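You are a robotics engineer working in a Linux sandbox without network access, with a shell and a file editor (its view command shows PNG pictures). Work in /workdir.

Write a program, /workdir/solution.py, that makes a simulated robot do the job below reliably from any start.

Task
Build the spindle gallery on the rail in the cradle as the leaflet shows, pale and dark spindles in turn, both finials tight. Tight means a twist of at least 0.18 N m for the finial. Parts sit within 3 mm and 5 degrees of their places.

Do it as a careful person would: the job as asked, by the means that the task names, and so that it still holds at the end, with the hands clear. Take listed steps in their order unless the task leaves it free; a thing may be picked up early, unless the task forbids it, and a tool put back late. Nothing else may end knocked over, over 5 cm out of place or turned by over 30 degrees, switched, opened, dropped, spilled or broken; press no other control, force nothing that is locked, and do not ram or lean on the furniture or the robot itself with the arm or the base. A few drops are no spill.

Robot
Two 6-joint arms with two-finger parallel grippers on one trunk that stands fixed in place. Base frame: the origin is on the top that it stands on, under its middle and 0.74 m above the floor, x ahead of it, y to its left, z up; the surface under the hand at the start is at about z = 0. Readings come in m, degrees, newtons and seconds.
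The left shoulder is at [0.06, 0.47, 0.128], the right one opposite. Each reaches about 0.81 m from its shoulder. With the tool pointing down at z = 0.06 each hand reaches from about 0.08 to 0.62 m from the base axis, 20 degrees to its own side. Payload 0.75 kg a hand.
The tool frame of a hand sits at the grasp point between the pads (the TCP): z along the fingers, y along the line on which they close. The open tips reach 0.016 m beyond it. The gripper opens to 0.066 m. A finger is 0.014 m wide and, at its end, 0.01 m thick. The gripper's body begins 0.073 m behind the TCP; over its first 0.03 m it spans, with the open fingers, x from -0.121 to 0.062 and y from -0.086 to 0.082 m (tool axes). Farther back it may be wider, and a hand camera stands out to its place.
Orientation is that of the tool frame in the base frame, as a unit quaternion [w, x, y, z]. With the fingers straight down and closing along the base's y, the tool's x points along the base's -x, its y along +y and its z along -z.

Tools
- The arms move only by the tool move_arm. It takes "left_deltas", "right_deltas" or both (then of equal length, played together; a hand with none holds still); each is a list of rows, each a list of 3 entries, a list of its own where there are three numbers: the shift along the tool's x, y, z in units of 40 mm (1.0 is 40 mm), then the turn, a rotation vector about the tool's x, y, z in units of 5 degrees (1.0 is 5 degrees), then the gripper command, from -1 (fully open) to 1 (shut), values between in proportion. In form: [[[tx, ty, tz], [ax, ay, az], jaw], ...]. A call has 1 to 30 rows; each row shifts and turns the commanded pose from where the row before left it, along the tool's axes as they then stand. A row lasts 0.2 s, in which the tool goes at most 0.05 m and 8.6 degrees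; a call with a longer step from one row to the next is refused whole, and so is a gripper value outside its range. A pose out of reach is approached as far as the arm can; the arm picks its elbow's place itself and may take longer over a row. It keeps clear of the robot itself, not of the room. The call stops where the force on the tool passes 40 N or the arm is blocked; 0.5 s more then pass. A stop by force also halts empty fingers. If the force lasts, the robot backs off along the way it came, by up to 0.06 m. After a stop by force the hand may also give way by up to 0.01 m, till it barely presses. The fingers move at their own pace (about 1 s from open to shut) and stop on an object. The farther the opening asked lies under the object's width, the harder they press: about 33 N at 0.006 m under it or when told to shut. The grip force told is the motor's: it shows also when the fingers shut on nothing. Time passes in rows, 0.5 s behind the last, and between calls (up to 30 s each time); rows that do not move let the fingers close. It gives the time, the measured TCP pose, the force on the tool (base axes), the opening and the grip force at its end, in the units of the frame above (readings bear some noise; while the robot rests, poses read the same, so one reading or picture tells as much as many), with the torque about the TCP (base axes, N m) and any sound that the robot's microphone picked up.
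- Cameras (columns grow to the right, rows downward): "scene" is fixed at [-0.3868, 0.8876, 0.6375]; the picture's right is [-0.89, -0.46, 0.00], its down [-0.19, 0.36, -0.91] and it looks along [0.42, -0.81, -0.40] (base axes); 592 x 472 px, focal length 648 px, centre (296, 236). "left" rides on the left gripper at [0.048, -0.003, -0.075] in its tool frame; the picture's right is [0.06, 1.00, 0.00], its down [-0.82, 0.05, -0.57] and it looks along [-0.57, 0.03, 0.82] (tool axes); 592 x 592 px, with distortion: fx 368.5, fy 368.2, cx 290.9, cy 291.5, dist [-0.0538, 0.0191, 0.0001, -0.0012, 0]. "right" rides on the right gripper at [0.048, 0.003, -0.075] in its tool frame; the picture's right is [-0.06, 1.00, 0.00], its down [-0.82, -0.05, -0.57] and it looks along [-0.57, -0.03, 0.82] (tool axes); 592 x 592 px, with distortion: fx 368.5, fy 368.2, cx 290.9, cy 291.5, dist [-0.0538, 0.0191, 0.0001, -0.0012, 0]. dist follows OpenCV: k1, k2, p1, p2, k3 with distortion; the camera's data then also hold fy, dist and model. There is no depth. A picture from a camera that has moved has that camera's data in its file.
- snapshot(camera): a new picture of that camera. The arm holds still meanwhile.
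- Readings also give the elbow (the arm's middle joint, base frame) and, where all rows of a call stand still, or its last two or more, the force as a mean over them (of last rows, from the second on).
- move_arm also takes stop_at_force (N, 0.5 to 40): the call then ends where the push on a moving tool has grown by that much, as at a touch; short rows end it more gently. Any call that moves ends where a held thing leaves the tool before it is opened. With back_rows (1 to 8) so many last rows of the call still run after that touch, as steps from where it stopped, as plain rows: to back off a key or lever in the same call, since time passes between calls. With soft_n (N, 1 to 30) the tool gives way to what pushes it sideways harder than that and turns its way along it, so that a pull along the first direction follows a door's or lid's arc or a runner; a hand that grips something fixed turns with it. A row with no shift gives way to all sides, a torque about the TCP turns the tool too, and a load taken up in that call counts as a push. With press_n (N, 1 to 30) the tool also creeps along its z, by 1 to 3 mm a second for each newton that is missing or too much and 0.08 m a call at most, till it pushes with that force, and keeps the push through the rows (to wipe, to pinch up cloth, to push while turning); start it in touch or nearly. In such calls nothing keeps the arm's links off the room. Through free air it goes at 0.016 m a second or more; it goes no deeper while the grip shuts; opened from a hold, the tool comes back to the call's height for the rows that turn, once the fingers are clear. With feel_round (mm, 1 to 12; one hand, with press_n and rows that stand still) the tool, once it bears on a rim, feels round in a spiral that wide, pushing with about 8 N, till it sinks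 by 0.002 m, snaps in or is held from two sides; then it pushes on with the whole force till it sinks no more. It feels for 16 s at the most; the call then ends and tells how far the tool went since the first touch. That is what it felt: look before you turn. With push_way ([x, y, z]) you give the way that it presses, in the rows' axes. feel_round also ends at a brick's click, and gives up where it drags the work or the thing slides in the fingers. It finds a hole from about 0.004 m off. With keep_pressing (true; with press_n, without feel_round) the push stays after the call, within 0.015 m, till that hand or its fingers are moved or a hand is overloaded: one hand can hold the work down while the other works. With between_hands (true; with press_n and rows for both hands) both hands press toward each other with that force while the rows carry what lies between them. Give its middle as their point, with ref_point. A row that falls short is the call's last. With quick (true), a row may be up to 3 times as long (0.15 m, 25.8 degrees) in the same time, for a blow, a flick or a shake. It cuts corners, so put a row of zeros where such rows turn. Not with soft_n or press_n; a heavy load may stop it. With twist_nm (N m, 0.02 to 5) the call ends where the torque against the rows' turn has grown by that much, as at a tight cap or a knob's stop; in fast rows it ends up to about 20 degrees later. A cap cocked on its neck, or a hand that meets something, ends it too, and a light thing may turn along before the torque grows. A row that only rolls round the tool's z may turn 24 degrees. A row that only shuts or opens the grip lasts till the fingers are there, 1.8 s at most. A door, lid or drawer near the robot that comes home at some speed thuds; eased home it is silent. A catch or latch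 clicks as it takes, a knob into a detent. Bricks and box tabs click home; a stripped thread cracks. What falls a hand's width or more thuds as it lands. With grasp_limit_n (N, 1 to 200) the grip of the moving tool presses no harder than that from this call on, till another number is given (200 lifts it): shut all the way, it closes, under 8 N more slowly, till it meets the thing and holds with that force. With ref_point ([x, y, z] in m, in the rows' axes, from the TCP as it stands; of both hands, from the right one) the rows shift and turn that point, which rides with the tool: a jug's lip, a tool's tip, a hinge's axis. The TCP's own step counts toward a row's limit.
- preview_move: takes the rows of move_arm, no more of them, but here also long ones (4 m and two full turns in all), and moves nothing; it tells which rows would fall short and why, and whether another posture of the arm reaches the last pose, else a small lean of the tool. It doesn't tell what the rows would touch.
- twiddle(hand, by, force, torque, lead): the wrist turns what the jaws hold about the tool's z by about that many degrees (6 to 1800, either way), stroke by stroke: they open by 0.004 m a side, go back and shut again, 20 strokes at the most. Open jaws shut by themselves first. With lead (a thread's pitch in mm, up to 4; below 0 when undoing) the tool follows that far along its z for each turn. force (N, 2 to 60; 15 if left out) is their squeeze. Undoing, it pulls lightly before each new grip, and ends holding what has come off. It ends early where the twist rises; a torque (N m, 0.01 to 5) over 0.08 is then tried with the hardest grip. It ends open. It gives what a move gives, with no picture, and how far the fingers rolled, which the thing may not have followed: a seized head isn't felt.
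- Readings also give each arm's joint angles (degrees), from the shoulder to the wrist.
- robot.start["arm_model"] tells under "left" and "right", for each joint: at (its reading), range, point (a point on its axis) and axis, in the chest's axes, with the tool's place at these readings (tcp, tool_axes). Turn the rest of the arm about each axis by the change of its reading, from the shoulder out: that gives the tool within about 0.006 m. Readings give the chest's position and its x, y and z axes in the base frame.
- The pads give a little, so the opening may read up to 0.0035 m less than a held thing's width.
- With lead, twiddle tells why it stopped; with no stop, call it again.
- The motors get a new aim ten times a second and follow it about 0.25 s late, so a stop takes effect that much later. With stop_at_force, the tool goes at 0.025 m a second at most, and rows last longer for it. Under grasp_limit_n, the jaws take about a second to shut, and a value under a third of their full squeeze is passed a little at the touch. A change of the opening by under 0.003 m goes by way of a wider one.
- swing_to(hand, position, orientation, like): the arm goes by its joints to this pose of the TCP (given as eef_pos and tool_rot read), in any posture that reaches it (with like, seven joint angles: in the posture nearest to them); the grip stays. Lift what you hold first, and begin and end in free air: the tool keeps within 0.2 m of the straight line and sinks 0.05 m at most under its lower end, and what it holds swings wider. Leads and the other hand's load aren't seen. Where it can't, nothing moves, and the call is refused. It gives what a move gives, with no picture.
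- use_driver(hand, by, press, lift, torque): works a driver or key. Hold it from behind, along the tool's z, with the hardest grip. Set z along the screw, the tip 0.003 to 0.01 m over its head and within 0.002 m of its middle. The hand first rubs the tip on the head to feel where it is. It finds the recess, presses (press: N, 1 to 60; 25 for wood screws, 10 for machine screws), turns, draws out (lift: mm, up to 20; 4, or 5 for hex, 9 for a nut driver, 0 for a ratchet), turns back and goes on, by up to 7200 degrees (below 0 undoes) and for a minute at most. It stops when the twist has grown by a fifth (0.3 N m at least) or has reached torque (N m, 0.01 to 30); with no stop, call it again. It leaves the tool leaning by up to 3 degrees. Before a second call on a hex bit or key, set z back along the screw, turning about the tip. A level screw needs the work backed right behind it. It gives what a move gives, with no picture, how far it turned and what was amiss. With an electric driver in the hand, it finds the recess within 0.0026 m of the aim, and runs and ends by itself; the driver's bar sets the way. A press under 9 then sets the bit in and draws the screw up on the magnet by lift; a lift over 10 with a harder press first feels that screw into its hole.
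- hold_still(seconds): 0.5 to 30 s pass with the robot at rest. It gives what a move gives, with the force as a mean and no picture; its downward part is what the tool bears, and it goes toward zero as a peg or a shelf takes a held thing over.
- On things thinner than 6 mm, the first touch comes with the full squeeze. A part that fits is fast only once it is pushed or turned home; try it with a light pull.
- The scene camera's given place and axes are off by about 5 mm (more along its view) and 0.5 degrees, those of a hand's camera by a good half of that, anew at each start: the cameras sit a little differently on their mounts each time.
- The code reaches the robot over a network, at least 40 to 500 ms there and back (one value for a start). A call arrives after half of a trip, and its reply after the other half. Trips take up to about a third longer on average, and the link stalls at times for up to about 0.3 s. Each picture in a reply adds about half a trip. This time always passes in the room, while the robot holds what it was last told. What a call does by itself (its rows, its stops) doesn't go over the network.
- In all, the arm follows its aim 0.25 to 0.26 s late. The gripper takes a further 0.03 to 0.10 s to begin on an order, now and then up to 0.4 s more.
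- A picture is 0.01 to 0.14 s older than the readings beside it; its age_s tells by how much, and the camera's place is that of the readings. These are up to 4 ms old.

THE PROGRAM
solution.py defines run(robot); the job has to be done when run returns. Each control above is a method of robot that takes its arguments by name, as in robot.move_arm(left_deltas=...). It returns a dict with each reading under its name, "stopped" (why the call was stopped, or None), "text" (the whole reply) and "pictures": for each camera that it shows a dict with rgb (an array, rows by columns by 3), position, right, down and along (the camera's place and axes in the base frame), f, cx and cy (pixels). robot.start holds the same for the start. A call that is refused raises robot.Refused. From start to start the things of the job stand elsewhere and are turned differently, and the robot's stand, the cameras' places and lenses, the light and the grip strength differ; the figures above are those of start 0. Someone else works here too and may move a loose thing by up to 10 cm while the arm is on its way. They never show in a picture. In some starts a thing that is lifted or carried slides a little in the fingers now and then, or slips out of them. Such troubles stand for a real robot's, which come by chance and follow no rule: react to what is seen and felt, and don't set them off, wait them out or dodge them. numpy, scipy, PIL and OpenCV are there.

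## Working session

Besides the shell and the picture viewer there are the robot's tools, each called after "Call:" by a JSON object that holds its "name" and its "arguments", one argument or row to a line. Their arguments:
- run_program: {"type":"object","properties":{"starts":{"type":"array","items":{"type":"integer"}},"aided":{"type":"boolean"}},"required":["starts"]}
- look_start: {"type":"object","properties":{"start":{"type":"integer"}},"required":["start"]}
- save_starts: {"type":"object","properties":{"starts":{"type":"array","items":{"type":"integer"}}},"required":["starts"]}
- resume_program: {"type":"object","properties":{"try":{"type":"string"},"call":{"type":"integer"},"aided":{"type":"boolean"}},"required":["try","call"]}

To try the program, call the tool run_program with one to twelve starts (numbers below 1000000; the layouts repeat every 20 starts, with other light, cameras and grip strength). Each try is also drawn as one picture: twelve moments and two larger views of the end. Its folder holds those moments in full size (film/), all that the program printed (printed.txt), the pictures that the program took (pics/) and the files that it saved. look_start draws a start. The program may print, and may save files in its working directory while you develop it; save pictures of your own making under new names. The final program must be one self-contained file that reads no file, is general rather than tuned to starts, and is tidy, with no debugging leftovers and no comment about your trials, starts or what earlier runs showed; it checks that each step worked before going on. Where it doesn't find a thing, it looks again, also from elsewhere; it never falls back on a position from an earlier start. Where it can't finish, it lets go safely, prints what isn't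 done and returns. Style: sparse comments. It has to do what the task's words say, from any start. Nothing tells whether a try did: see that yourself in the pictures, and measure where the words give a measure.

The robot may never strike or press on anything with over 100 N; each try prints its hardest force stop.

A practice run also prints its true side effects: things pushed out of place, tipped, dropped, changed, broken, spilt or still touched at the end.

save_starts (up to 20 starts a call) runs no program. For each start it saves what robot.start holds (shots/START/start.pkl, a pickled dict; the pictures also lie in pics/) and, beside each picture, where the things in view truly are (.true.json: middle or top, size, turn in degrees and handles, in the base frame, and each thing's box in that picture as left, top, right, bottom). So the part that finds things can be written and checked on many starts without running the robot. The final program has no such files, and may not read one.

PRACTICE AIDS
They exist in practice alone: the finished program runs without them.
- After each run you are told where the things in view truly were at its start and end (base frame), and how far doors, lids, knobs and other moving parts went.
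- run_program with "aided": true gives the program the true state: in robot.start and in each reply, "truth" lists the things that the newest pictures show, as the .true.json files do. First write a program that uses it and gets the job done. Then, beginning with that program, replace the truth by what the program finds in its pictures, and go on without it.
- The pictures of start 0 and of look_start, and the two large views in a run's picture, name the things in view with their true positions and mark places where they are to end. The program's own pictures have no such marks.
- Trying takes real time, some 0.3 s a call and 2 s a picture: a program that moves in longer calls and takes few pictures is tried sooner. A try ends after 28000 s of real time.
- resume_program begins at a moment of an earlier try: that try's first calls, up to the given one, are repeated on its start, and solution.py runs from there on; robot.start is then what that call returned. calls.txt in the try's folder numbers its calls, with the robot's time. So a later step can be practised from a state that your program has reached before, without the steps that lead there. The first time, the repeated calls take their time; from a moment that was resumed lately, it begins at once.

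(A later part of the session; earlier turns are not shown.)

```bash
cd /workdir && ls . src dev && cat b.sh && wc -l src/* && cat src/a_geom.py src/b_shapes.py
```

```text
.:
b.sh
dev
lay.py
pics
runs
shots
solution.py
src
start0

dev:
ba.pkl
ba.py
ba2.py
dbg.py
e1.py
e2.py
e3.py
e4.py
e5.py
ed.py
fing.py
k1.py
kin.py
ld.py
lib0.py
lib1.py
mont.py
mv.py
pl.py
st.py
t.py
tru.py
u.py
v0.py
v1.py

src:
a_geom.py
b_shapes.py
c_view.py
d_world.py
e_arm.py
f_plan.py
g_job.py
cd /workdir; cat src/[a-z]_*.py > solution.py; [ "$1" = final ] || cat dev/dbg.py >> solution.py; python -m pyflakes solution.py 2>/dev/null; python -c "import ast;ast.parse(open('solution.py').read())"; wc -l solution.py
   76 src/a_geom.py
   66 src/b_shapes.py
  167 src/c_view.py
  244 src/d_world.py
  115 src/e_arm.py
  199 src/f_plan.py
  298 src/g_job.py
 1165 total
"""Builds the spindle gallery. Lengths are in mm and angles in degrees."""
from collections import namedtuple
from functools import lru_cache

import cv2
import numpy as np
from numpy.linalg import inv, norm
from scipy.spatial.transform import Rotation

# ---------------------------------------------------------------- geometry


def turn(vector):
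    return cv2.Rodrigues(np.radians(np.asarray(vector, float)))[0]


def pose(x=0, y=0, z=0, rx=0, ry=0, rz=0):
    T = np.eye(4)
    T[:3, :3], T[:3, 3] = turn((rx, ry, rz)), (x, y, z)
    return T


def unpose(T):
    return np.r_[T[:3, 3], Rotation.from_matrix(T[:3, :3]).as_rotvec(degrees=True)]


def apply(T, points):
    return np.asarray(points) @ T[:3, :3].T + T[:3, 3]


def between(A, B, share):
    T = A @ pose(0, 0, 0, *share * unpose(inv(A) @ B)[3:])
    T[:3, 3] = A[:3, 3] + share * (B[:3, 3] - A[:3, 3])
    return T


def heading(T):
    return np.degrees(np.arctan2(T[1, 0], T[0, 0]))


def lean(T):
    return np.degrees(np.arccos(np.clip(T[2, 2], -1, 1)))


DOWN = pose(ry=180)
UPPER_ARM, FOREARM, HAND = 305.9, 300.0, 199.8
SHOULDER = {"left": np.array([60, 470, 128.2]), "right": np.array([60, -470, 128.2])}
FLANGE = turn((0, 90, 0))


def forward(side, q):
    upper = turn((0, 0, q[0])) @ turn((0, q[1], 0))
    fore = upper @ turn((0, q[2] - 90, 0))
    hand = fore @ turn((q[3], 0, 0)) @ turn((0, q[4], 0)) @ turn((q[5], 0, 0))
    T = np.eye(4)
    T[:3, :3] = hand @ FLANGE
    T[:3, 3] = SHOULDER[side] + UPPER_ARM * upper[:, 2] + FOREARM * fore[:, 0] + HAND * hand[:, 0]
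    return T


def stretch(side, T):
    return norm(T[:3, 3] - HAND * T[:3, 2] - SHOULDER[side])


def joints(side, T):
    w = T[:3, 3] - HAND * T[:3, 2] - SHOULDER[side]
    a, b, d = UPPER_ARM, FOREARM, np.clip(norm(w), 20, UPPER_ARM + FOREARM - 0.01)
    q0, q1, q2 = np.degrees([
        np.arctan2(w[1], w[0]),
        np.arctan2(np.hypot(w[0], w[1]), w[2]) - np.arccos((a * a + d * d - b * b) / (2 * a * d)),
        np.pi - np.arccos((a * a + b * b - d * d) / (2 * a * b))])
    M = (turn((0, 0, q0)) @ turn((0, q1 + q2 - 90, 0))).T @ T[:3, :3] @ FLANGE.T
    wrist = np.arctan2(M[1, 0], -M[2, 0]), np.arccos(np.clip(M[0, 0], -1, 1)), np.arctan2(M[0, 1], M[0, 2])
    return np.r_[q0, q1, q2, np.degrees(wrist)]


# ---------------------------------------------------------------- shapes

COLOURS = {"table": (125, 125, 125), "rail": (178, 122, 90), "cradle": (100, 72, 68), "rack": (185, 160, 122),
           "pale": (170, 147, 108), "dark": (78, 53, 40), "post": (135, 85, 58), "hole": (58, 32, 18),
           "steel": (165, 165, 165), "finger": (38, 38, 38), "rail side": (115, 70, 48), "rack side": (125, 105, 75),
           "cradle side": (52, 35, 33), "paper": (200, 200, 200)}
RAIL_TOP, RACK_TOP, POST_X = 27.0, 19.0, 128.0


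def block(hx, hy, z0, z1, x=0, y=0):
    return np.array([(x + a * hx, y + b * hy, z) for a in (-1, 1) for b in (-1, 1) for z in (z0, z1)], float)


def lathe(*profile, x=0, y=0):
    a = np.arange(24) * np.pi / 12
    return np.vstack([np.c_[x + 1.005 * r * np.cos(a), y + 1.005 * r * np.sin(a), z + 0 * a] for r, z in profile])


def mirrored(piece):
    return piece * (1, 1, -1)


SPINDLE_END = [lathe((4.5, 15), (5.5, 17.5), (4.2, 21)), lathe((4.2, 21), (6.5, 24), (6.5, 28))]
SPINDLE_TENON = lathe((4, 28), (4, 36.3), (2.5, 38))
SPINDLE = [lathe((4.5, -15), (7, -7), (7, 7), (4.5, 15)), *SPINDLE_END, *map(mirrored, SPINDLE_END), SPINDLE_TENON]
SPINDLE_PLACES = [pose(x, y, 47) for x in (-54, -18, 18, 54) for y in (-28, 28)]
POST_PLACES = [pose(x, 0, 54) for x in (-35, 35)]


def slab(colour, hx, hy, z0, z1):
    return [(colour + " side", [block(hx, hy, z0, z1)]), (colour, [block(hx, hy, z1, z1)])]


def holes(z, places, radius=None):
    return ("hole", [lathe((radius, z), x=x, y=y) if radius else block(6.2, 6.2, z, z, x, y) for x, y in places])


# A shape is a list of bodies, each a colour and convex pieces, in the order that they cover one another.
SHAPES = {
    "rail": [*slab("cradle", 172, 34.2, 0, 17.3), *slab("rail", 150, 17, 17.3, RAIL_TOP),
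             holes(RAIL_TOP, [(30 * i, 0) for i in range(-3, 4)], 4.1), holes(RAIL_TOP, [(-POST_X, 0), (POST_X, 0)])],
    "spindle rack": [*slab("rack", 75, 48, 0, RACK_TOP), holes(RACK_TOP, [T[:2, 3] for T in SPINDLE_PLACES], 4.3)],
    "post rack": [*slab("rack", 65, 28, 0, RACK_TOP), holes(RACK_TOP, [T[:2, 3] for T in POST_PLACES])],
    "top rail": [*slab("rail", 150, 12, -8, 8), holes(8, [(-POST_X, 0), (POST_X, 0)], 3.5)],
    "leaflet": [("paper", [np.array([(x, y, z) for x in (-215, 215) for y, z in ((0, 0), (134, 265), (193, 0))])])],
    "post": [("post", [block(11, 11, -35, 21)]), ("steel", [lathe((3, 21), (3, 47), (2.2, 48))])],
    "spindle": [(None, SPINDLE)],
    "pale": [("pale", SPINDLE)],
    "dark": [("dark", SPINDLE)],
    "finial": [("dark", [lathe((11.2, -18), (11.2, -16), (7.6, -11.5)), lathe((4.9, 13.5), (3, 18)),
                         lathe((7.6, -11.5), (14, -4.5), (14, 5.7), (4.9, 13.5))])],
}


def moved(T, bodies):
    return [(colour, [apply(T, piece) for piece in pieces]) for colour, pieces in bodies]


def finger_bodies(width):
    """The fingers as their own camera sees them, and the carriages that hide the corners of the picture."""
    plate = np.array([(7.7, 0, 16.9), (-2.1, 0, 16.9), (7.7, 2.2, 16.9),
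                      (-28.1, 7.2, -55), (22.4, 7.2, -55), (22.4, 32.6, -55)]) + (0, width / 2, 0)
    carriage = block(25, 40, -60, -41, y=width / 2 + 56)
    return [("finger", [plate, plate * (1, -1, 1)]), (None, [carriage, carriage * (1, -1, 1)])]
```

```bash
cd /workdir && cat src/c_view.py src/d_world.py
```

```text
# ---------------------------------------------------------------- pictures

MOUNT = {"left": pose(47.6, -2.7, -74.1, -28.07, -26.42, 83.63),
         "right": pose(47.5, 2.7, -74.9, -26.83, -28.53, 90.22)}
TONES = {name: np.log(np.array(rgb) + 10.0) for name, rgb in COLOURS.items()}


def contrast(step):
    """A difference of log colours, with its brightness part played down."""
    return step - 0.7 * step.mean(-1, keepdims=True)


class View:
    def __init__(self, side, picture, width=66):
        self.side = side
        u, _, vt = np.linalg.svd(np.c_[picture["right"], picture["down"], picture["along"]])
        camera = pose(*1000 * np.array(picture["position"]))
        camera[:3, :3] = u @ vt
        self.tool = camera @ inv(MOUNT[side])
        self.q, self.width, self.camera = joints(side, self.tool), width, camera
        self.f = np.array([picture["f"], picture.get("fy", picture["f"])])
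        self.c = np.array([picture["cx"], picture["cy"]])
        K = np.array([[self.f[0], 0, self.c[0]], [0, self.f[1], self.c[1]], [0, 0, 1]])
        self.size = np.array(picture["rgb"].shape[1::-1])
        maps = cv2.initUndistortRectifyMap(K, np.array(picture.get("dist", [0] * 5), float), None, K,
                                           tuple(self.size.tolist()), cv2.CV_32FC1)
        sharp = cv2.remap(picture["rgb"].astype(np.float32), *maps, cv2.INTER_CUBIC, borderMode=cv2.BORDER_REPLICATE)
        self.image = cv2.GaussianBlur(np.maximum(sharp, 0), (0, 0), 0.7)

    def project(self, P):
        return P[..., :2] / np.maximum(P[..., 2:], 1) * self.f + self.c

    def rays(self, uv):
        return np.c_[(uv - self.c) / self.f, np.ones(len(uv))]

    def sample(self, uv):
        flat = uv.astype(np.float32).reshape(len(uv), -1, 2)
        values = cv2.remap(self.image, flat, None, cv2.INTER_LINEAR, borderMode=cv2.BORDER_REPLICATE)
        return values.reshape(*uv.shape[:-1], 3)

    def inside(self, uv, margin=4):
        return ((uv > margin) & (uv < self.size - 1 - margin)).all(-1)

    def lookup(self, grid, uv):
        u = np.clip(np.round(uv), 0, self.size - 1).astype(int)
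        return grid[u[..., 1], u[..., 0]]

    def tones(self, hidden):
        """Log colours over the table's own: brightness, redness and warmth."""
        tone = np.log(cv2.GaussianBlur(self.image, (0, 0), 0.8) + 10)
        free = tone[::4, ::4][~hidden[::4, ::4]]
        warmth = free[:, 0] - free[:, 2]
        tone -= np.median(free[warmth <= np.percentile(warmth, 50)], 0) if len(free) else 0
        return tone.mean(-1), tone[..., 0] - tone[..., 1], tone[..., 0] - tone[..., 2]

    def hull(self, P):
        behind = P[:, 2] < 10
        if behind.all():
            return None
        if behind.any():
            a, b = P[behind][:, None], P[~behind][None]
            P = np.vstack([P[~behind], (a + (b - a) * (10 - a[..., 2:]) / (b - a)[..., 2:]).reshape(-1, 3)])
        uv = self.project(P)
        if (uv.max(0) < 0).any() or (uv.min(0) > self.size).any():
            return None
        return P[cv2.convexHull(uv.astype(np.float32), returnPoints=False)[:, 0]]

    def paint(self, bodies):
        """bodies: (colour, pieces in camera axes), the last on top. Gives their labels and their hulls."""
        labels, hulls = np.zeros(self.size[::-1], np.uint8), []
        for label, (colour, pieces) in enumerate(bodies, 1):
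            hulls.append([h for h in map(self.hull, pieces) if h is not None and len(h) > 2])
            for h in hulls[-1]:
                corners = np.round(self.project(h) * 8).astype(np.int32)
                cv2.fillConvexPoly(labels, corners, label, shift=3)
                if colour is None:
                    cv2.polylines(labels, [corners], True, label, 12, shift=3)
        return labels, hulls

    def outline(self, bodies, wanted):
        """Visible outline points of the wanted bodies, their outward normals and the colour step across them."""
        labels, hulls = self.paint(bodies)
        tones = np.array([TONES["table"]] + [TONES.get(colour, [np.nan] * 3) for colour, _ in bodies])
        found = [np.zeros((0, 8))]
        for k in wanted:
            for h in hulls[k]:
                uv, h2 = self.project(h), np.roll(h, -1, 0)
                along = np.roll(uv, -1, 0) - uv
                length = norm(along, axis=1) + 1e-9
                ends = np.cumsum(length)
                s = np.arange(1, ends[-1], np.clip(ends[-1] / 50, 2.5, 4.5))
                i = np.searchsorted(ends, s)
                t = (1 - (ends[i] - s) / length[i])[:, None]
                at, normal = uv[i] + t * along[i], along[i, ::-1] * (1, -1) / length[i, None]
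                t = t * h[i, 2:] / (t * h[i, 2:] + (1 - t) * h2[i, 2:])
                inner, outer = self.lookup(labels, at - 1.5 * normal), self.lookup(labels, at + 2.5 * normal)
                step = contrast(tones[k + 1] - tones[outer])
                keep = self.inside(at) & (inner == k + 1) & (outer <= k) & (norm(step, axis=1) > 0.17)
                found.append(np.c_[h[i] + t * (h2[i] - h[i]), normal, step][keep])
        found = np.vstack(found)
        return found[:, :3], found[:, 3:5], found[:, 5:] / norm(found[:, 5:], axis=1, keepdims=True)

    def profiles(self, uv, normal, step, reach):
        """Along each normal: the offsets, how well the colour step there matches, and its strength."""
        d = np.arange(-reach - 1.5, reach + 1.51, 0.5)
        across = normal[:, None, None, ::-1] * (1, -1) * np.array([-1.2, 0, 1.2])[:, None]
        colour = self.sample(uv[:, None, None] + d[:, None, None] * normal[:, None, None] + across).mean(2)
        a, b = colour[:, :-6], colour[:, 6:]
        match = (contrast(np.log((a + 10) / (b + 10))) * step[:, None]).sum(-1)
        return d[3:-3], match, norm(colour[:, 1:-5] - colour[:, 5:-1], axis=-1)

    def edges(self, uv, normal, step, reach):
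        """Offset of the best edge on each normal, and the trust in it."""
        d, match, strength = self.profiles(uv, normal, step, reach + 1)
        peak = (strength[:, 1:-1] >= strength[:, :-2]) & (strength[:, 1:-1] > strength[:, 2:])
        score = peak * np.tanh(np.maximum(match[:, 1:-1], 0) / 0.25) * np.exp(-(d[1:-1] / reach) ** 2)
        i, k = np.arange(len(uv)), score.argmax(1) + 1
        a, b, c = strength[i, k - 1], strength[i, k], strength[i, k + 1]
        shift = np.clip(0.25 * (a - c) / np.minimum(a - 2 * b + c, -1e-6), -0.5, 0.5)
        return d[k] + shift, peak[i, k - 1] * np.clip((match[i, k] - 0.02) / 0.06, 0, 1)

    def best_shift(self, uv, normal, step, spread):
        """The shift in the picture that lays an outline on its edges best."""
        reach = int(np.clip(2.5 * spread, 6, 50))
        d, match, _ = self.profiles(uv, normal, step, int(1.45 * reach))
        match = cv2.GaussianBlur(np.tanh(np.maximum(match, 0) / 0.2).astype(np.float32), (15, 1), 3)
        grid = np.mgrid[-reach:reach + 1:2, -reach:reach + 1:2].reshape(2, -1).T
        k = np.clip(np.round((grid @ normal.T - d[0]) * 2).astype(int), 0, len(d) - 1)
        score = match[np.arange(len(uv)), k].mean(1) * np.exp(-0.03 * (norm(grid, axis=1) / spread) ** 2)
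        return grid[score.argmax()]

    def slopes(self, M, P, normal):
        """How far outline points move along their normals with the six motions of the frame M."""
        g = normal * self.f / P[:, 2:]
        g = np.c_[g, -(g * P[:, :2]).sum(1) / P[:, 2]]
        return np.c_[g @ M[:3, :3], np.radians(np.cross(P - M[:3, 3], g) @ M[:3, :3])]

    def fit(self, M0, S, scene, widest=20):
        """Fits a pose, expected at M0 in camera axes with covariance S. scene(M) gives the bodies and those to fit.

        Returns the correction, its covariance, the share of the outline found and the number of points."""
        x, weight, reaches = np.zeros(6), inv(S), None
        while reaches != []:
            M = M0 @ pose(*x)
            P, normal, step = self.outline(*scene(M))
            if len(P) < 12:
                return x, S, 0.0, len(P)
            uv, J = self.project(P), self.slopes(M, P, normal)
            if reaches is None:
                spread = min(widest, np.median(np.sqrt((J @ S * J).sum(1))))
                reaches = [8, 6, 4, 3, 2] if spread > 3 else [5, 4, 3, 2]
                if spread > 3:
                    offset = normal @ self.best_shift(uv, normal, step, spread)
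                    x = np.linalg.solve(J.T @ J / len(P) + weight, J.T @ offset / len(P))
                    continue
            reach = reaches.pop(0)
            offset, trust = self.edges(uv, normal, step, max(reach, 3))
            dx = np.zeros(6)
            for _ in range(6):
                w = trust / (1 + ((J @ dx - offset) / (0.3 * reach)) ** 2) * min(1, 120 / len(P))
                H = J.T @ (w[:, None] * J) + weight
                dx = np.linalg.solve(H, J.T @ (w * offset) - weight @ x)
            x = x + dx
        close = abs(J @ dx - offset) < 0.9 + 0.4 * self.f[0] / P[:, 2]
        return x, inv(H), float(np.mean((trust > 0.5) & close)), len(P)


# ---------------------------------------------------------------- the map

COLUMNS = ("post", "spindle", "pale", "dark")
ON_TABLE = (40, 40, 0.2, 0.15, 0.15, 20)
IN_HOLE = (0.1, 0.1, 0.1, 0.2, 0.2, 0.3)
FIT_FLOOR = np.diag([0.08, 0.08, 0.08, 0.08, 0.08, 0.05]) ** 2
PLAY = np.array([0.15, 0.2, 0.25, 0.4, 0.4, 0.35])
CELL, CELLS, MAP_MIDDLE = 2.5, 500, np.array([250.0, -40.0])


class Unknown:
    """Six numbers of the map's joint estimate."""

    def __init__(self, world, spread=(0,) * 6):
        self.world, self.at = world, np.arange(6) + len(world.x)
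        world.x, world.P = np.pad(world.x, (0, 6)), np.pad(world.P, (0, 6))
        self.loosen(spread)

    @property
    def value(self):
        return self.world.x[self.at]

    def loosen(self, spread):
        self.world.P[self.at, self.at] += np.square(spread)

    def fade(self, keep, spread):
        self.world.x[self.at] *= keep
        self.world.P[self.at] *= np.reshape(keep, (-1, 1))
        self.world.P[:, self.at] *= keep
        self.loosen(spread)


class Thing(Unknown):
    def __init__(self, world, kind):
        super().__init__(world)
        self.kind, self.parent, self.base = kind, None, None
        world.things.append(self)

    def put(self, parent, T, spread):
        self.parent, self.base = parent, T
        self.fade(0, spread)

    def lose(self):
        self.parent = self.base = None

    def chain(self):
        return [self] + (self.parent.chain() if self.parent else [])

    @property
    def known(self):
        return self.base is not None and (not isinstance(self.parent, Thing) or self.parent.known)

    @property
    def held(self):
        return isinstance(self.parent, Hand)

    @property
    def local(self):
        return self.base @ pose(*self.value)

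    @property
    def place(self):
        return self.parent.place @ self.local if self.parent else self.local

    @property
    def layer(self):
        if self.held:
            return 5
        if self.kind in COLUMNS:
            return 1
        if self.kind == "leaflet":
            return -1
        if self.kind == "top rail":
            return 2 if self.parent else 0
        return (3 if self.parent else 1) if self.kind == "finial" else 0


class Hand:
    """Where a hand and its camera truly are: lasting joint errors, passing ones, and the camera's seat."""

    def __init__(self, world, side):
        self.world, self.side, self.q, self.last_seen = world, side, np.zeros(6), np.zeros(6)
        self.bias = Unknown(world, (0.5, 0.8, 1.0, 2.5, 2.5, 3.0))
        self.play = Unknown(world, PLAY)
        self.eye = Unknown(world, (2, 2, 4, 0.3, 0.3, 0.3))
        world.hands[side] = self

    def chain(self):
        return [self.bias, self.play]

    @property
    def error(self):
        return self.bias.value + self.play.value

    @property
    def place(self):
        return forward(self.side, self.q + self.error)

    @property
    def mount(self):
        return MOUNT[self.side] @ pose(*self.eye.value)

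    def camera(self, view):
        return forward(self.side, view.q + self.error) @ self.mount

    def advance(self, q):
        travel = abs(q - self.last_seen)
        keep = 0.995 * np.exp(-0.5 * ((travel + 0.3 * travel.max()) / 12) ** 2)
        self.play.fade(keep, PLAY * np.sqrt(1 - keep ** 2))
        self.bias.loosen(np.full(6, 0.015 * np.sqrt(travel[1:5].max())))
        self.last_seen = q


class World:
    def __init__(self):
        self.x, self.P, self.things, self.hands = np.zeros(0), np.zeros((0, 0)), [], {}

    def bodies(self, view, target=None, M=None):
        """All that the view should show, and which bodies belong to the target, drawn at M."""
        hand = self.hands[view.side]
        camera = hand.camera(view)
        to_camera = inv(camera)
        away = {thing: norm(thing.place[:2, 3] - camera[:2, 3]) for thing in self.things if thing.known}
        load = min((far for thing, far in away.items() if thing.held and thing.kind in COLUMNS), default=0)
        drawn = [(4, 0, False, [(None, p) for _, p in moved(inv(hand.mount), finger_bodies(view.width))])]
        for thing, far in away.items():
            member = target in thing.chain()
            T = (M @ inv(target.place) if member else to_camera) @ thing.place
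            layer = 6 if thing.layer == 1 and far < load - 12 else thing.layer
            drawn.append((layer, -far, member, moved(T, SHAPES[thing.kind])))
        if target and target.held:
            drawn[0] = (4, 0, False, moved(inv(hand.mount), finger_bodies(view.width)))
        drawn = [(member, body) for _, _, member, shape in sorted(drawn, key=lambda d: d[:2]) for body in shape]
        return [body for _, body in drawn], [k for k, (member, body) in enumerate(drawn) if member and body[0]]

    def measure(self, view, unknowns, relative, scene, least=0.6, widest=20):
        """Fits an outline and, if enough of it is there, corrects the map. Gives the share found, None if unseen."""
        at = np.unique(np.concatenate([u.at for u in unknowns]))
        M0, J = relative(), np.zeros((6, len(self.x)))
        for i in at:
            self.x[i] += 0.01
            J[:, i] = unpose(inv(M0) @ relative()) / 0.01
            self.x[i] -= 0.01
        S = J @ self.P @ J.T + FIT_FLOOR
        step, after, share, count = view.fit(M0, S, scene, widest)
        if count < 20:
            return None
        if step @ np.linalg.solve(S, step) > 50:
            return 0.0
        if share >= least:
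            gain = self.P @ J.T @ inv(S)
            self.x += gain @ step
            self.P -= gain @ (S - after) @ gain.T
        return share

    def observe(self, view, thing, **options):
        hand = self.hands[view.side]
        share = self.measure(view, [*hand.chain(), hand.eye, *thing.chain()],
                             lambda: inv(hand.camera(view)) @ thing.place,
                             lambda M: self.bodies(view, thing, M), **options)
        view.camera = hand.camera(view)
        return share

    def calibrate(self, view):
        hand = self.hands[view.side]
        (colour, plates), carriages = finger_bodies(view.width)
        for plate in plates:
            self.measure(view, [hand.eye], lambda: inv(hand.mount),
                         lambda M: (moved(M, [(colour, [plate]), carriages]), [0]), least=0.8)

    def in_sight(self, view, thing):
        M = inv(self.hands[view.side].camera(view)) @ thing.place
        return len(view.outline(*self.bodies(view, thing, M))[0])

    def stuffs(self, view):
        """Which pixels show what stuff, leaving out those that known things explain."""
        hand = self.hands[view.side]
        bodies = moved(inv(hand.mount), finger_bodies(view.width))
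        for thing in self.things:
            if thing.known:
                bodies += moved(inv(hand.mount) @ thing.local if thing.parent is hand
                                else inv(view.camera) @ thing.place, SHAPES[thing.kind])
        hidden = view.paint([(None, [piece for _, pieces in bodies for piece in pieces])])[0] > 0
        light, red, warm = view.tones(hidden)
        wood, reddish = warm > 0.16, red > 0.45 * warm
        return {"seen": ~hidden,
                "rack": wood & ~reddish & (light > -0.5),
                "rail": wood & reddish & (light > -0.45),
                "dark": (warm > 0.22) & reddish & (light < -0.3),
                "paper": ~wood & (light > 0.25),
                "bare": ~wood & (light < 0.3)}

    def search(self, views, height, patches, step=4, turns=180):
        """Poses on the table at which patches (stuff, x, y, half length, half width, weight) match best."""
        axis = (np.arange(CELLS) - CELLS / 2) * CELL
        grid = np.stack([*np.meshgrid(axis + MAP_MIDDLE[0], axis + MAP_MIDDLE[1]), np.full((CELLS, CELLS), height)], -1)
        maps = {name: np.zeros((CELLS, CELLS), np.float32) for name in {"seen", *(p[0] for p in patches)}}
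        for view in views:
            P = apply(inv(view.camera), grid)
            uv, stuffs = view.project(P), self.stuffs(view)
            weight = (view.inside(uv) & (P[..., 2] > 30) & view.lookup(stuffs["seen"], uv)) * (300 / norm(P, axis=-1)) ** 6
            for name in maps:
                maps[name] += weight * view.lookup(stuffs[name], uv)
        seen = maps.pop("seen") + 0.004
        maps = {name: (value + 0.4 * 0.004) / seen for name, value in maps.items()}
        best, best_yaw = np.zeros((CELLS, CELLS), np.float32), np.zeros((CELLS, CELLS))
        for yaw in range(0, turns, step):
            A = cv2.getRotationMatrix2D((CELLS / 2, CELLS / 2), yaw, 1)
            turned = {name: cv2.warpAffine(value, A, (CELLS, CELLS)) for name, value in maps.items()}
            score = np.ones((CELLS, CELLS), np.float32)
            for name, x, y, hx, hy, weight in patches:
                mean = cv2.blur(turned[name], (2 * round(hx / CELL) + 1, 2 * round(hy / CELL) + 1))
                score *= np.roll(0.1 + 0.9 * np.maximum(mean, 0), (-round(y / CELL), -round(x / CELL)), (0, 1)) ** weight
            score = cv2.warpAffine(score, A, (CELLS, CELLS), flags=cv2.WARP_INVERSE_MAP | cv2.INTER_LINEAR)
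            best_yaw[score > best] = yaw
            best = np.maximum(best, score)
        best[(abs(grid[..., 0] - 280) > 370) | (abs(grid[..., 1]) > 570)] = 0
        found = []
        for _ in range(4):
            i = np.unravel_index(best.argmax(), best.shape)
            found.append((float(best[i]), pose(*grid[i][:2], rz=best_yaw[i])))
            best[norm(grid[..., :2] - grid[i][:2], axis=-1) < 30] = 0
        return found


def framed(stuff, hx, hy, gap, weight=0.25):
    """Patches for a box of one stuff with bare table round it."""
    return [(stuff, 0, 0, hx, hy, 1),
            *[("bare", s * (hx + gap), 0, 4, hy, weight) for s in (-1, 1)],
            *[("bare", 0, s * (hy + gap), hx, 4, weight) for s in (-1, 1)]]


# For each thing that is searched for: the height of its top, its patches, the height of its origin.
PATTERNS = {
    "rail": (RAIL_TOP, framed("rail", 150, 16, 36, 0.1), 0),
    "spindle rack": (RACK_TOP, framed("rack", 74, 47, 14), 0),
    "post rack": (RACK_TOP, framed("rack", 64, 27, 14), 0),
    "top rail": (16, framed("rail", 149, 11, 12), 8),
    "finial": (18, framed("dark", 8, 8, 20), 18),
    "leaflet": (0, [("paper", 0, 14, 208, 12, 1), ("bare", 0, -9, 208, 7, 0.5),
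                    ("bare", -225, 6, 12, 8, 0.2), ("bare", 225, 6, 12, 8, 0.2)], 0),
}
```

```bash
cd /workdir && cat src/e_arm.py src/f_plan.py
```

```text
# ---------------------------------------------------------------- the arms

FULL_OPENING, LONGEST = 66.0, 592.0
LOWEST, HIGHEST = np.array([-170, -85, 0, -150, 12, -165]), np.array([170, 78, 160, 150, 120, 165])


def reachable(side, T, longest=LONGEST):
    q = joints(side, T)
    return 130 < stretch(side, T) <= longest and bool(((q >= LOWEST) & (q <= HIGHEST)).all())


def within_reach(side, T):
    """T, drawn toward the shoulder if it lies too far out."""
    w = T[:3, 3] - HAND * T[:3, 2] - SHOULDER[side]
    share = np.sqrt(max(LONGEST ** 2 - w[2] ** 2, 0)) / norm(w[:2])
    return pose(*(min(share, 1) - 1) * w[:2]) @ T


def path(side, A, B, step):
    """Poses on a straight line from A to B, eased at both ends, that turn the way the joints can."""
    qa, qb = joints(side, A), joints(side, B)
    count = int(np.ceil(1.2 * max(norm(B[:3, 3] - A[:3, 3]) / step, abs(qb - qa).max() / 7, 0.5)))
    poses = []
    for t in np.arange(1, count + 1) / count:
        share = t - 0.08 * np.sin(2 * np.pi * t)
        T = forward(side, qa + share * (qb - qa))
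        T[:3, 3] = A[:3, 3] + share * (B[:3, 3] - A[:3, 3])
        poses.append(within_reach(side, T))
    return poses


class Arm(Hand):
    """Keeps track of the commanded pose and leads it by the joints' friction and sag."""

    def __init__(self, robot, world, side):
        super().__init__(world, side)
        self.robot, self.shift, self.jaw = robot, np.zeros(3), -1.0
        self.read(robot.start)
        self.resync()

    def read(self, reply):
        w, *xyz = reply[self.side + "_tool_rot"]
        self.reading = pose(*1000 * np.array(reply[self.side + "_eef_pos"]))
        self.reading[:3, :3] = Rotation.from_quat([*xyz, w]).as_matrix()
        self.q = joints(self.side, pose(*self.shift) @ self.reading)
        self.width = 1000 * reply[self.side + "_width"]
        self.reply = reply

    def lag(self, q):
        radius = norm(forward(self.side, q)[:2, 3] - SHOULDER[self.side][:2]) / 1000
        sag = np.array([0, 0.46 - 3.65 * radius, -0.38, 0.06, -0.07, 0])
        return sag + self.slack * [0.17, 0.35 + 1.9 * radius, 0.4, 0.14, 0.28, 0.17]

    def resync(self):
        """After a call that has moved the commanded pose by itself."""
        self.slack, self.sure = np.zeros(6), False
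        self.command = self.q.copy()

    def send(self, commands, **options):
        rows, last = [], forward(self.side, self.command)
        for q in commands:
            T = forward(self.side, q)
            step = unpose(inv(last) @ T)
            count = int(max(norm(step[:3]) / 45, norm(step[3:]) / 8)) + 1
            for share in 1 / np.arange(count, 0, -1):
                ahead = between(last, T, share)
                step, last = unpose(inv(last) @ ahead), ahead
                rows.append([(step[:3] / 40).tolist(), (step[3:] / 5).tolist(), self.jaw])
        self.command = commands[-1]
        for i in range(0, len(rows), 30):
            self.read(self.robot.move_arm(**{self.side + "_deltas": rows[i:i + 30]}, **options))
            if self.reply["stopped"]:
                self.resync()
                return False
        return True

    def move(self, *goals, step=30, **options):
        """Through true poses of the tool. False if something stopped it."""
        commands, q, here = [], self.q, self.place
        for goal in goals:
            for T in path(self.side, here, within_reach(self.side, goal), step):
                ahead = joints(self.side, T) - self.error
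                self.slack = np.clip(self.slack + (ahead - q) / 0.06, -1, 1)
                q, here = ahead, T
                commands.append(q + self.lag(q))
        done = self.send(commands, **options)
        if done and not options:
            self.command = self.command + (0.6 if self.sure else 1) * (self.q - q)
            self.sure = True
        return done

    def roll(self, degrees, step=24, sink=0.0, **options):
        """Turns the last joint alone. False if something stopped it."""
        count = int(abs(degrees) / step) + 1
        row = [[0, 0, sink / count / 40], [0, 0, degrees / count / 5], self.jaw]
        self.read(self.robot.move_arm(**{self.side + "_deltas": [row] * count}, **options))
        self.command = joints(self.side, forward(self.side, self.command) @ pose(z=sink, rz=degrees))
        if self.reply["stopped"] or "press_n" in options:
            self.resync()
        return not self.reply["stopped"]

    def grip(self, width, **options):
        self.jaw = float(np.clip(1 - 2 * width / FULL_OPENING, -1, 1))
        self.send([self.command], **options)

    def look(self):
        picture = self.robot.snapshot(camera=self.side)["pictures"][self.side]
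        view = View(self.side, picture, self.width)
        self.shift += 0.25 * (view.tool[:3, 3] - self.reading[:3, 3] - self.shift)
        self.q = view.q
        self.advance(view.q)
        view.camera = self.camera(view)
        return view


# ---------------------------------------------------------------- room to move


def solid(x, y, z, hx, hy, hz, radius=0, rx=0):
    """A box, rounded out by radius, with points along its edges."""
    half = np.array([hx, hy, hz], float)
    points = []
    for k in range(3):
        for corner in block(hx, hy, -hz, hz):
            line = np.tile(corner, (min(int(half[k] / 4) + 2, 40), 1))
            line[:, k] = np.linspace(-half[k], half[k], len(line))
            points.append(line)
    return pose(x, y, z, rx), half, radius, np.unique(np.vstack(points), axis=0)


SPINDLE_SOLIDS = [solid(0, 0, 0, 0, 0, 21, 7), solid(0, 0, 0, 0, 0, 34, 4)]
SOLIDS = {
    "rail": [solid(0, 0, 9, 172, 34, 9), solid(0, 0, 22, 150, 17, 5)],
    "spindle rack": [solid(0, 0, 10, 75, 48, 9)],
    "post rack": [solid(0, 0, 10, 65, 28, 9)],
    "top rail": [solid(0, 0, 0, 150, 12, 8)],
    "leaflet": [solid(0, 67, 132, 214, 0, 148, 3, -26.8), solid(0, 163, 132, 214, 0, 136, 3, 12.5)],
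    "post": [solid(0, 0, -7, 11, 11, 28), solid(0, 0, 0, 0, 0, 45, 3)],
    "spindle": SPINDLE_SOLIDS, "pale": SPINDLE_SOLIDS, "dark": SPINDLE_SOLIDS,
    "finial": [solid(0, 0, 0, 0, 0, 4, 14)],
}
ROBOT_SOLIDS = [solid(0, 0, 30, 0, 0, 20, 55), solid(-70, 0, 300, 60, 0, 300, 40),
                *[solid(60, y, 90, 0, 0, 70, 60) for y in (-470, 470)],
                *[solid(60, y, 0, 70, 70, 10, 5) for y in (-470, 470)]]
FINGER_SLICES = ((17, 2, 8, 0, 8), (2, -13, 13, 1.5, 13), (-13, -30, 18, 3, 19), (-30, -50, 24, 4.5, 26),
                 (-50, -73, 32, 6, 29))


def hand_solids(width):
    fingers = [solid(0, s * (width + y0 + y1) / 2, (z0 + z1) / 2, hx, (y1 - y0) / 2, (z0 - z1) / 2)
               for z0, z1, hx, y0, y1 in FINGER_SLICES for s in (-1, 1)]
    return fingers + [solid(0, 0, -95, 42, max(74, width / 2 + 53), 22, 2), solid(48, 0, -83, 14, 15, 12, 2),
                      solid(-81, 0, -113, 41, 30, 37, 2), solid(0, 0, -190, 0, 0, 50, 50)]


class Crowd:
    """Solids that keep their places to one another."""

    def __init__(self, placed):
        solids = [(T @ S, half, radius, points) for T, group in placed for S, half, radius, points in group]
        self.frames = np.array([inv(s[0]) for s in solids])
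        self.half, self.radius = np.array([s[1] for s in solids]), np.array([s[2] for s in solids], float)
        self.points = np.vstack([apply(s[0], s[3]) for s in solids])
        self.owner = np.concatenate([np.full(len(s[3]), i) for i, s in enumerate(solids)])
        self.starts = np.searchsorted(self.owner, range(len(solids)))
        self.low, self.high = self.bounds(self.points)

    def bounds(self, points):
        return (np.minimum.reduceat(points, self.starts) - self.radius[:, None],
                np.maximum.reduceat(points, self.starts) + self.radius[:, None])

    def distance(self, points, padding=0, among=slice(None)):
        frames = self.frames[among]
        local = points @ frames[:, :3, :3].transpose(0, 2, 1) + frames[:, None, :3, 3]
        outside = np.maximum(abs(local) - self.half[among, None], 0)
        return (np.sqrt(np.einsum("ijk,ijk->ij", outside, outside)) - self.radius[among, None] - padding).min(initial=200)

    def gap(self, other, T, enough=15):
        """The least distance to another crowd that stands at T; none if that one reaches into the table."""
        points = apply(T, other.points)
        low, high = other.bounds(points)
        if low[:, 2].min() < 0:
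            return 0
        near = ((low[:, None] < self.high + enough) & (high[:, None] > self.low - enough)).all(-1)
        mine, theirs = near.any(0), near.any(1)
        a, b = mine[self.owner], theirs[other.owner]
        return min(enough, self.distance(points[b], other.radius[other.owner[b]], mine),
                   other.distance(apply(inv(T), self.points[a]), self.radius[self.owner[a]], theirs))


@lru_cache(None)
def hand_crowd(width):
    return Crowd([(np.eye(4), hand_solids(width))])


def obstacles(world, but=None):
    return Crowd([(np.eye(4), ROBOT_SOLIDS)] + [(t.place, SOLIDS[t.kind]) for t in world.things
                                                if t.known and not t.held and t is not but])


# For each part: its width, the opening to reach round it, the height of the grip on it, the step of its symmetry.
GRIPS = {"post": (22, 42, 0, 90), "pale": (14, 30, 2, 15), "dark": (14, 30, 2, 15),
         "top rail": (24, 42, 2, 180), "finial": (28, 48, 1.5, 15)}


def grasp(kind, tilt=0, roll=0, shift=0, depth=11):
    """The tool in the part's frame, leaning by tilt with its camera side low."""
    return pose(shift, 0, GRIPS[kind][2], rx=roll) @ pose(ry=-tilt) @ DOWN @ pose(z=-depth)


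def grasps(kind, T):
    """For a part at T: (cost, grasp at the pick, grasp once the jaws have squared the part), the cheapest first."""
    if kind == "top rail":
        options = [(abs(tilt) / 5 + abs(roll) / 2 + abs(shift) / 10, grasp(kind, tilt, roll, shift), grasp(kind, tilt, 0, shift))
                   for tilt in (0, 10, 20, 30) for roll in (0, -5, 5, -10, 10) for shift in (0, -20, 20, -40, 40)]
    elif lean(T) > 45:
        depth = {"post": 11, "finial": 11}.get(kind, 14.5)
        options = [(tilt / 10, *[grasp(kind, tilt, depth=depth)] * 2) for tilt in (50, 55, 60, 65, 70, 80, 90)]
    else:
        options = [(tilt / 5 if tilt >= 0 else 4 - tilt / 3, *[grasp(kind, tilt)] * 2)
                   for tilt in (0, 10, 15, 20, 25, 30, 35, 40, 45, 50, -10, -20)]
    return sorted(options, key=lambda option: option[0])


def variants(kind, T):
    """The poses in which a part looks the same as at T."""
    same = [T @ pose(rz=yaw) for yaw in range(0, 360, GRIPS[kind][3])]
    return same + [S @ pose(rx=180) for S in same] if kind in ("pale", "dark") and lean(T) > 45 else same


SIGHT_LINE = np.linspace((48, 0, -75), (0, 0, 11), 30)[:25]


def posture_cost(side, T, longest):
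    if not (reachable(side, T, longest) and reachable(side, pose(z=35) @ T)):
        return np.inf
    q = joints(side, T)
    return max(stretch(side, T) - 545, 0) / 8 + max(35 - q[4], 0) / 6 + (q[5] / 100) ** 2 + (q[3] / 60) ** 2


def best_variant(side, kind, T, G, room, width, longest=582):
    """The cheapest (cost, variant of T) at which the tool can come down with the grasp G."""
    best = np.inf, T
    for posture, V in sorted(((posture_cost(side, V @ G, longest), V) for V in variants(kind, T)), key=lambda c: c[0]):
        gap, cost = np.inf, posture
        for z in (0, 12, 25, 45):
            if cost < best[0]:
                gap = min(gap, room.gap(hand_crowd(width), pose(z=z) @ V @ G))
                cost = posture + 30 / (1 + gap) - 30 / 16 if gap > 0.5 else np.inf
        if cost < best[0]:
            cost += 3 * (room.distance(apply(V @ G, SIGHT_LINE)) < 4)
            best = min(best, (cost, V), key=lambda c: c[0])
    return best


Berth = namedtuple("Berth", "holder local")
Route = namedtuple("Route", "cost side part begin grasp berth")


def berth_place(berth):
    return berth.holder.place @ berth.local if berth.holder else berth.local


class Planner:
    """Chooses arm, grasp and turn for taking a part to a berth: a pose in a holder or, without one, on the table."""

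    def __init__(self, world):
        self.room = lru_cache(None)(lambda part: obstacles(world, but=part))
        self.known = {}

    def best(self, side, part, T, G, *limits):
        key = side, part, T.tobytes(), G.tobytes(), limits
            self.known[key] = best_variant(side, part.kind, T, G, self.room(part), *limits)

    def leave(self, side, part, G, berth):
        """The cost of leaving a part, held by G, at a berth, and the berth turned to suit."""
        screwed = part.kind == "finial" and berth.holder is not None
        if screwed and lean(G) < 174:
            return np.inf, berth
        cost, end = self.best(side, part, berth_place(berth), G, GRIPS[part.kind][0] + 8, 570 if screwed else 582)
        return cost, Berth(berth.holder, inv(berth.holder.place) @ end if berth.holder else end)

    def route(self, part, start, berth, bound):
        best = Route(bound, *[None] * 5)
        for cost, G, held in grasps(part.kind, start):
            for side in SHOULDER if cost < best.cost else ():
                there = cost + self.leave(side, part, held, berth)[0]
                if there < best.cost:
                    here, begin = self.best(side, part, start, G, GRIPS[part.kind][1])
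                    best = min(best, Route(here + there, side, part, begin, G, berth), key=lambda r: r.cost)
        return best

    def table_berths(self, part, rest):
        """Clear spots on the table, those that both arms reach best first."""
        solids = Crowd([(rest, SOLIDS[part.kind])])
        spots = [pose(x, y) for x in range(100, 460, 20) for y in range(-240, 241, 30)]
        gaps = [self.room(part).gap(solids, pose(z=2) @ T, 70) for T in spots]
        costs = [500 / (1 + gap) + max(stretch(side, T @ DOWN) for side in SHOULDER) / 8 for T, gap in zip(spots, gaps)]
        return [Berth(None, spots[i] @ rest) for i in np.argsort(costs)[:15] if gaps[i] > 20]

    def plan(self, parts, goal, stopovers):
        """The best route for one of the parts: to the goal or, where that is hard, to a stopover. May be None."""
        best = Route(np.inf, *[None] * 5)
        for part in parts:
            best = min(best, self.route(part, part.place, goal, best.cost), key=lambda r: r.cost)
        for part in parts:
            for berth in stopovers(part) if best.cost > 18 else ():
                onward = self.route(part, berth_place(berth), goal, best.cost - 8)
                first = self.route(part, part.place, berth, best.cost - 8) if onward.side else onward
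                if first.side:
                    best = first._replace(cost=max(first.cost, onward.cost) + 8)
        return best if best.side else None
```

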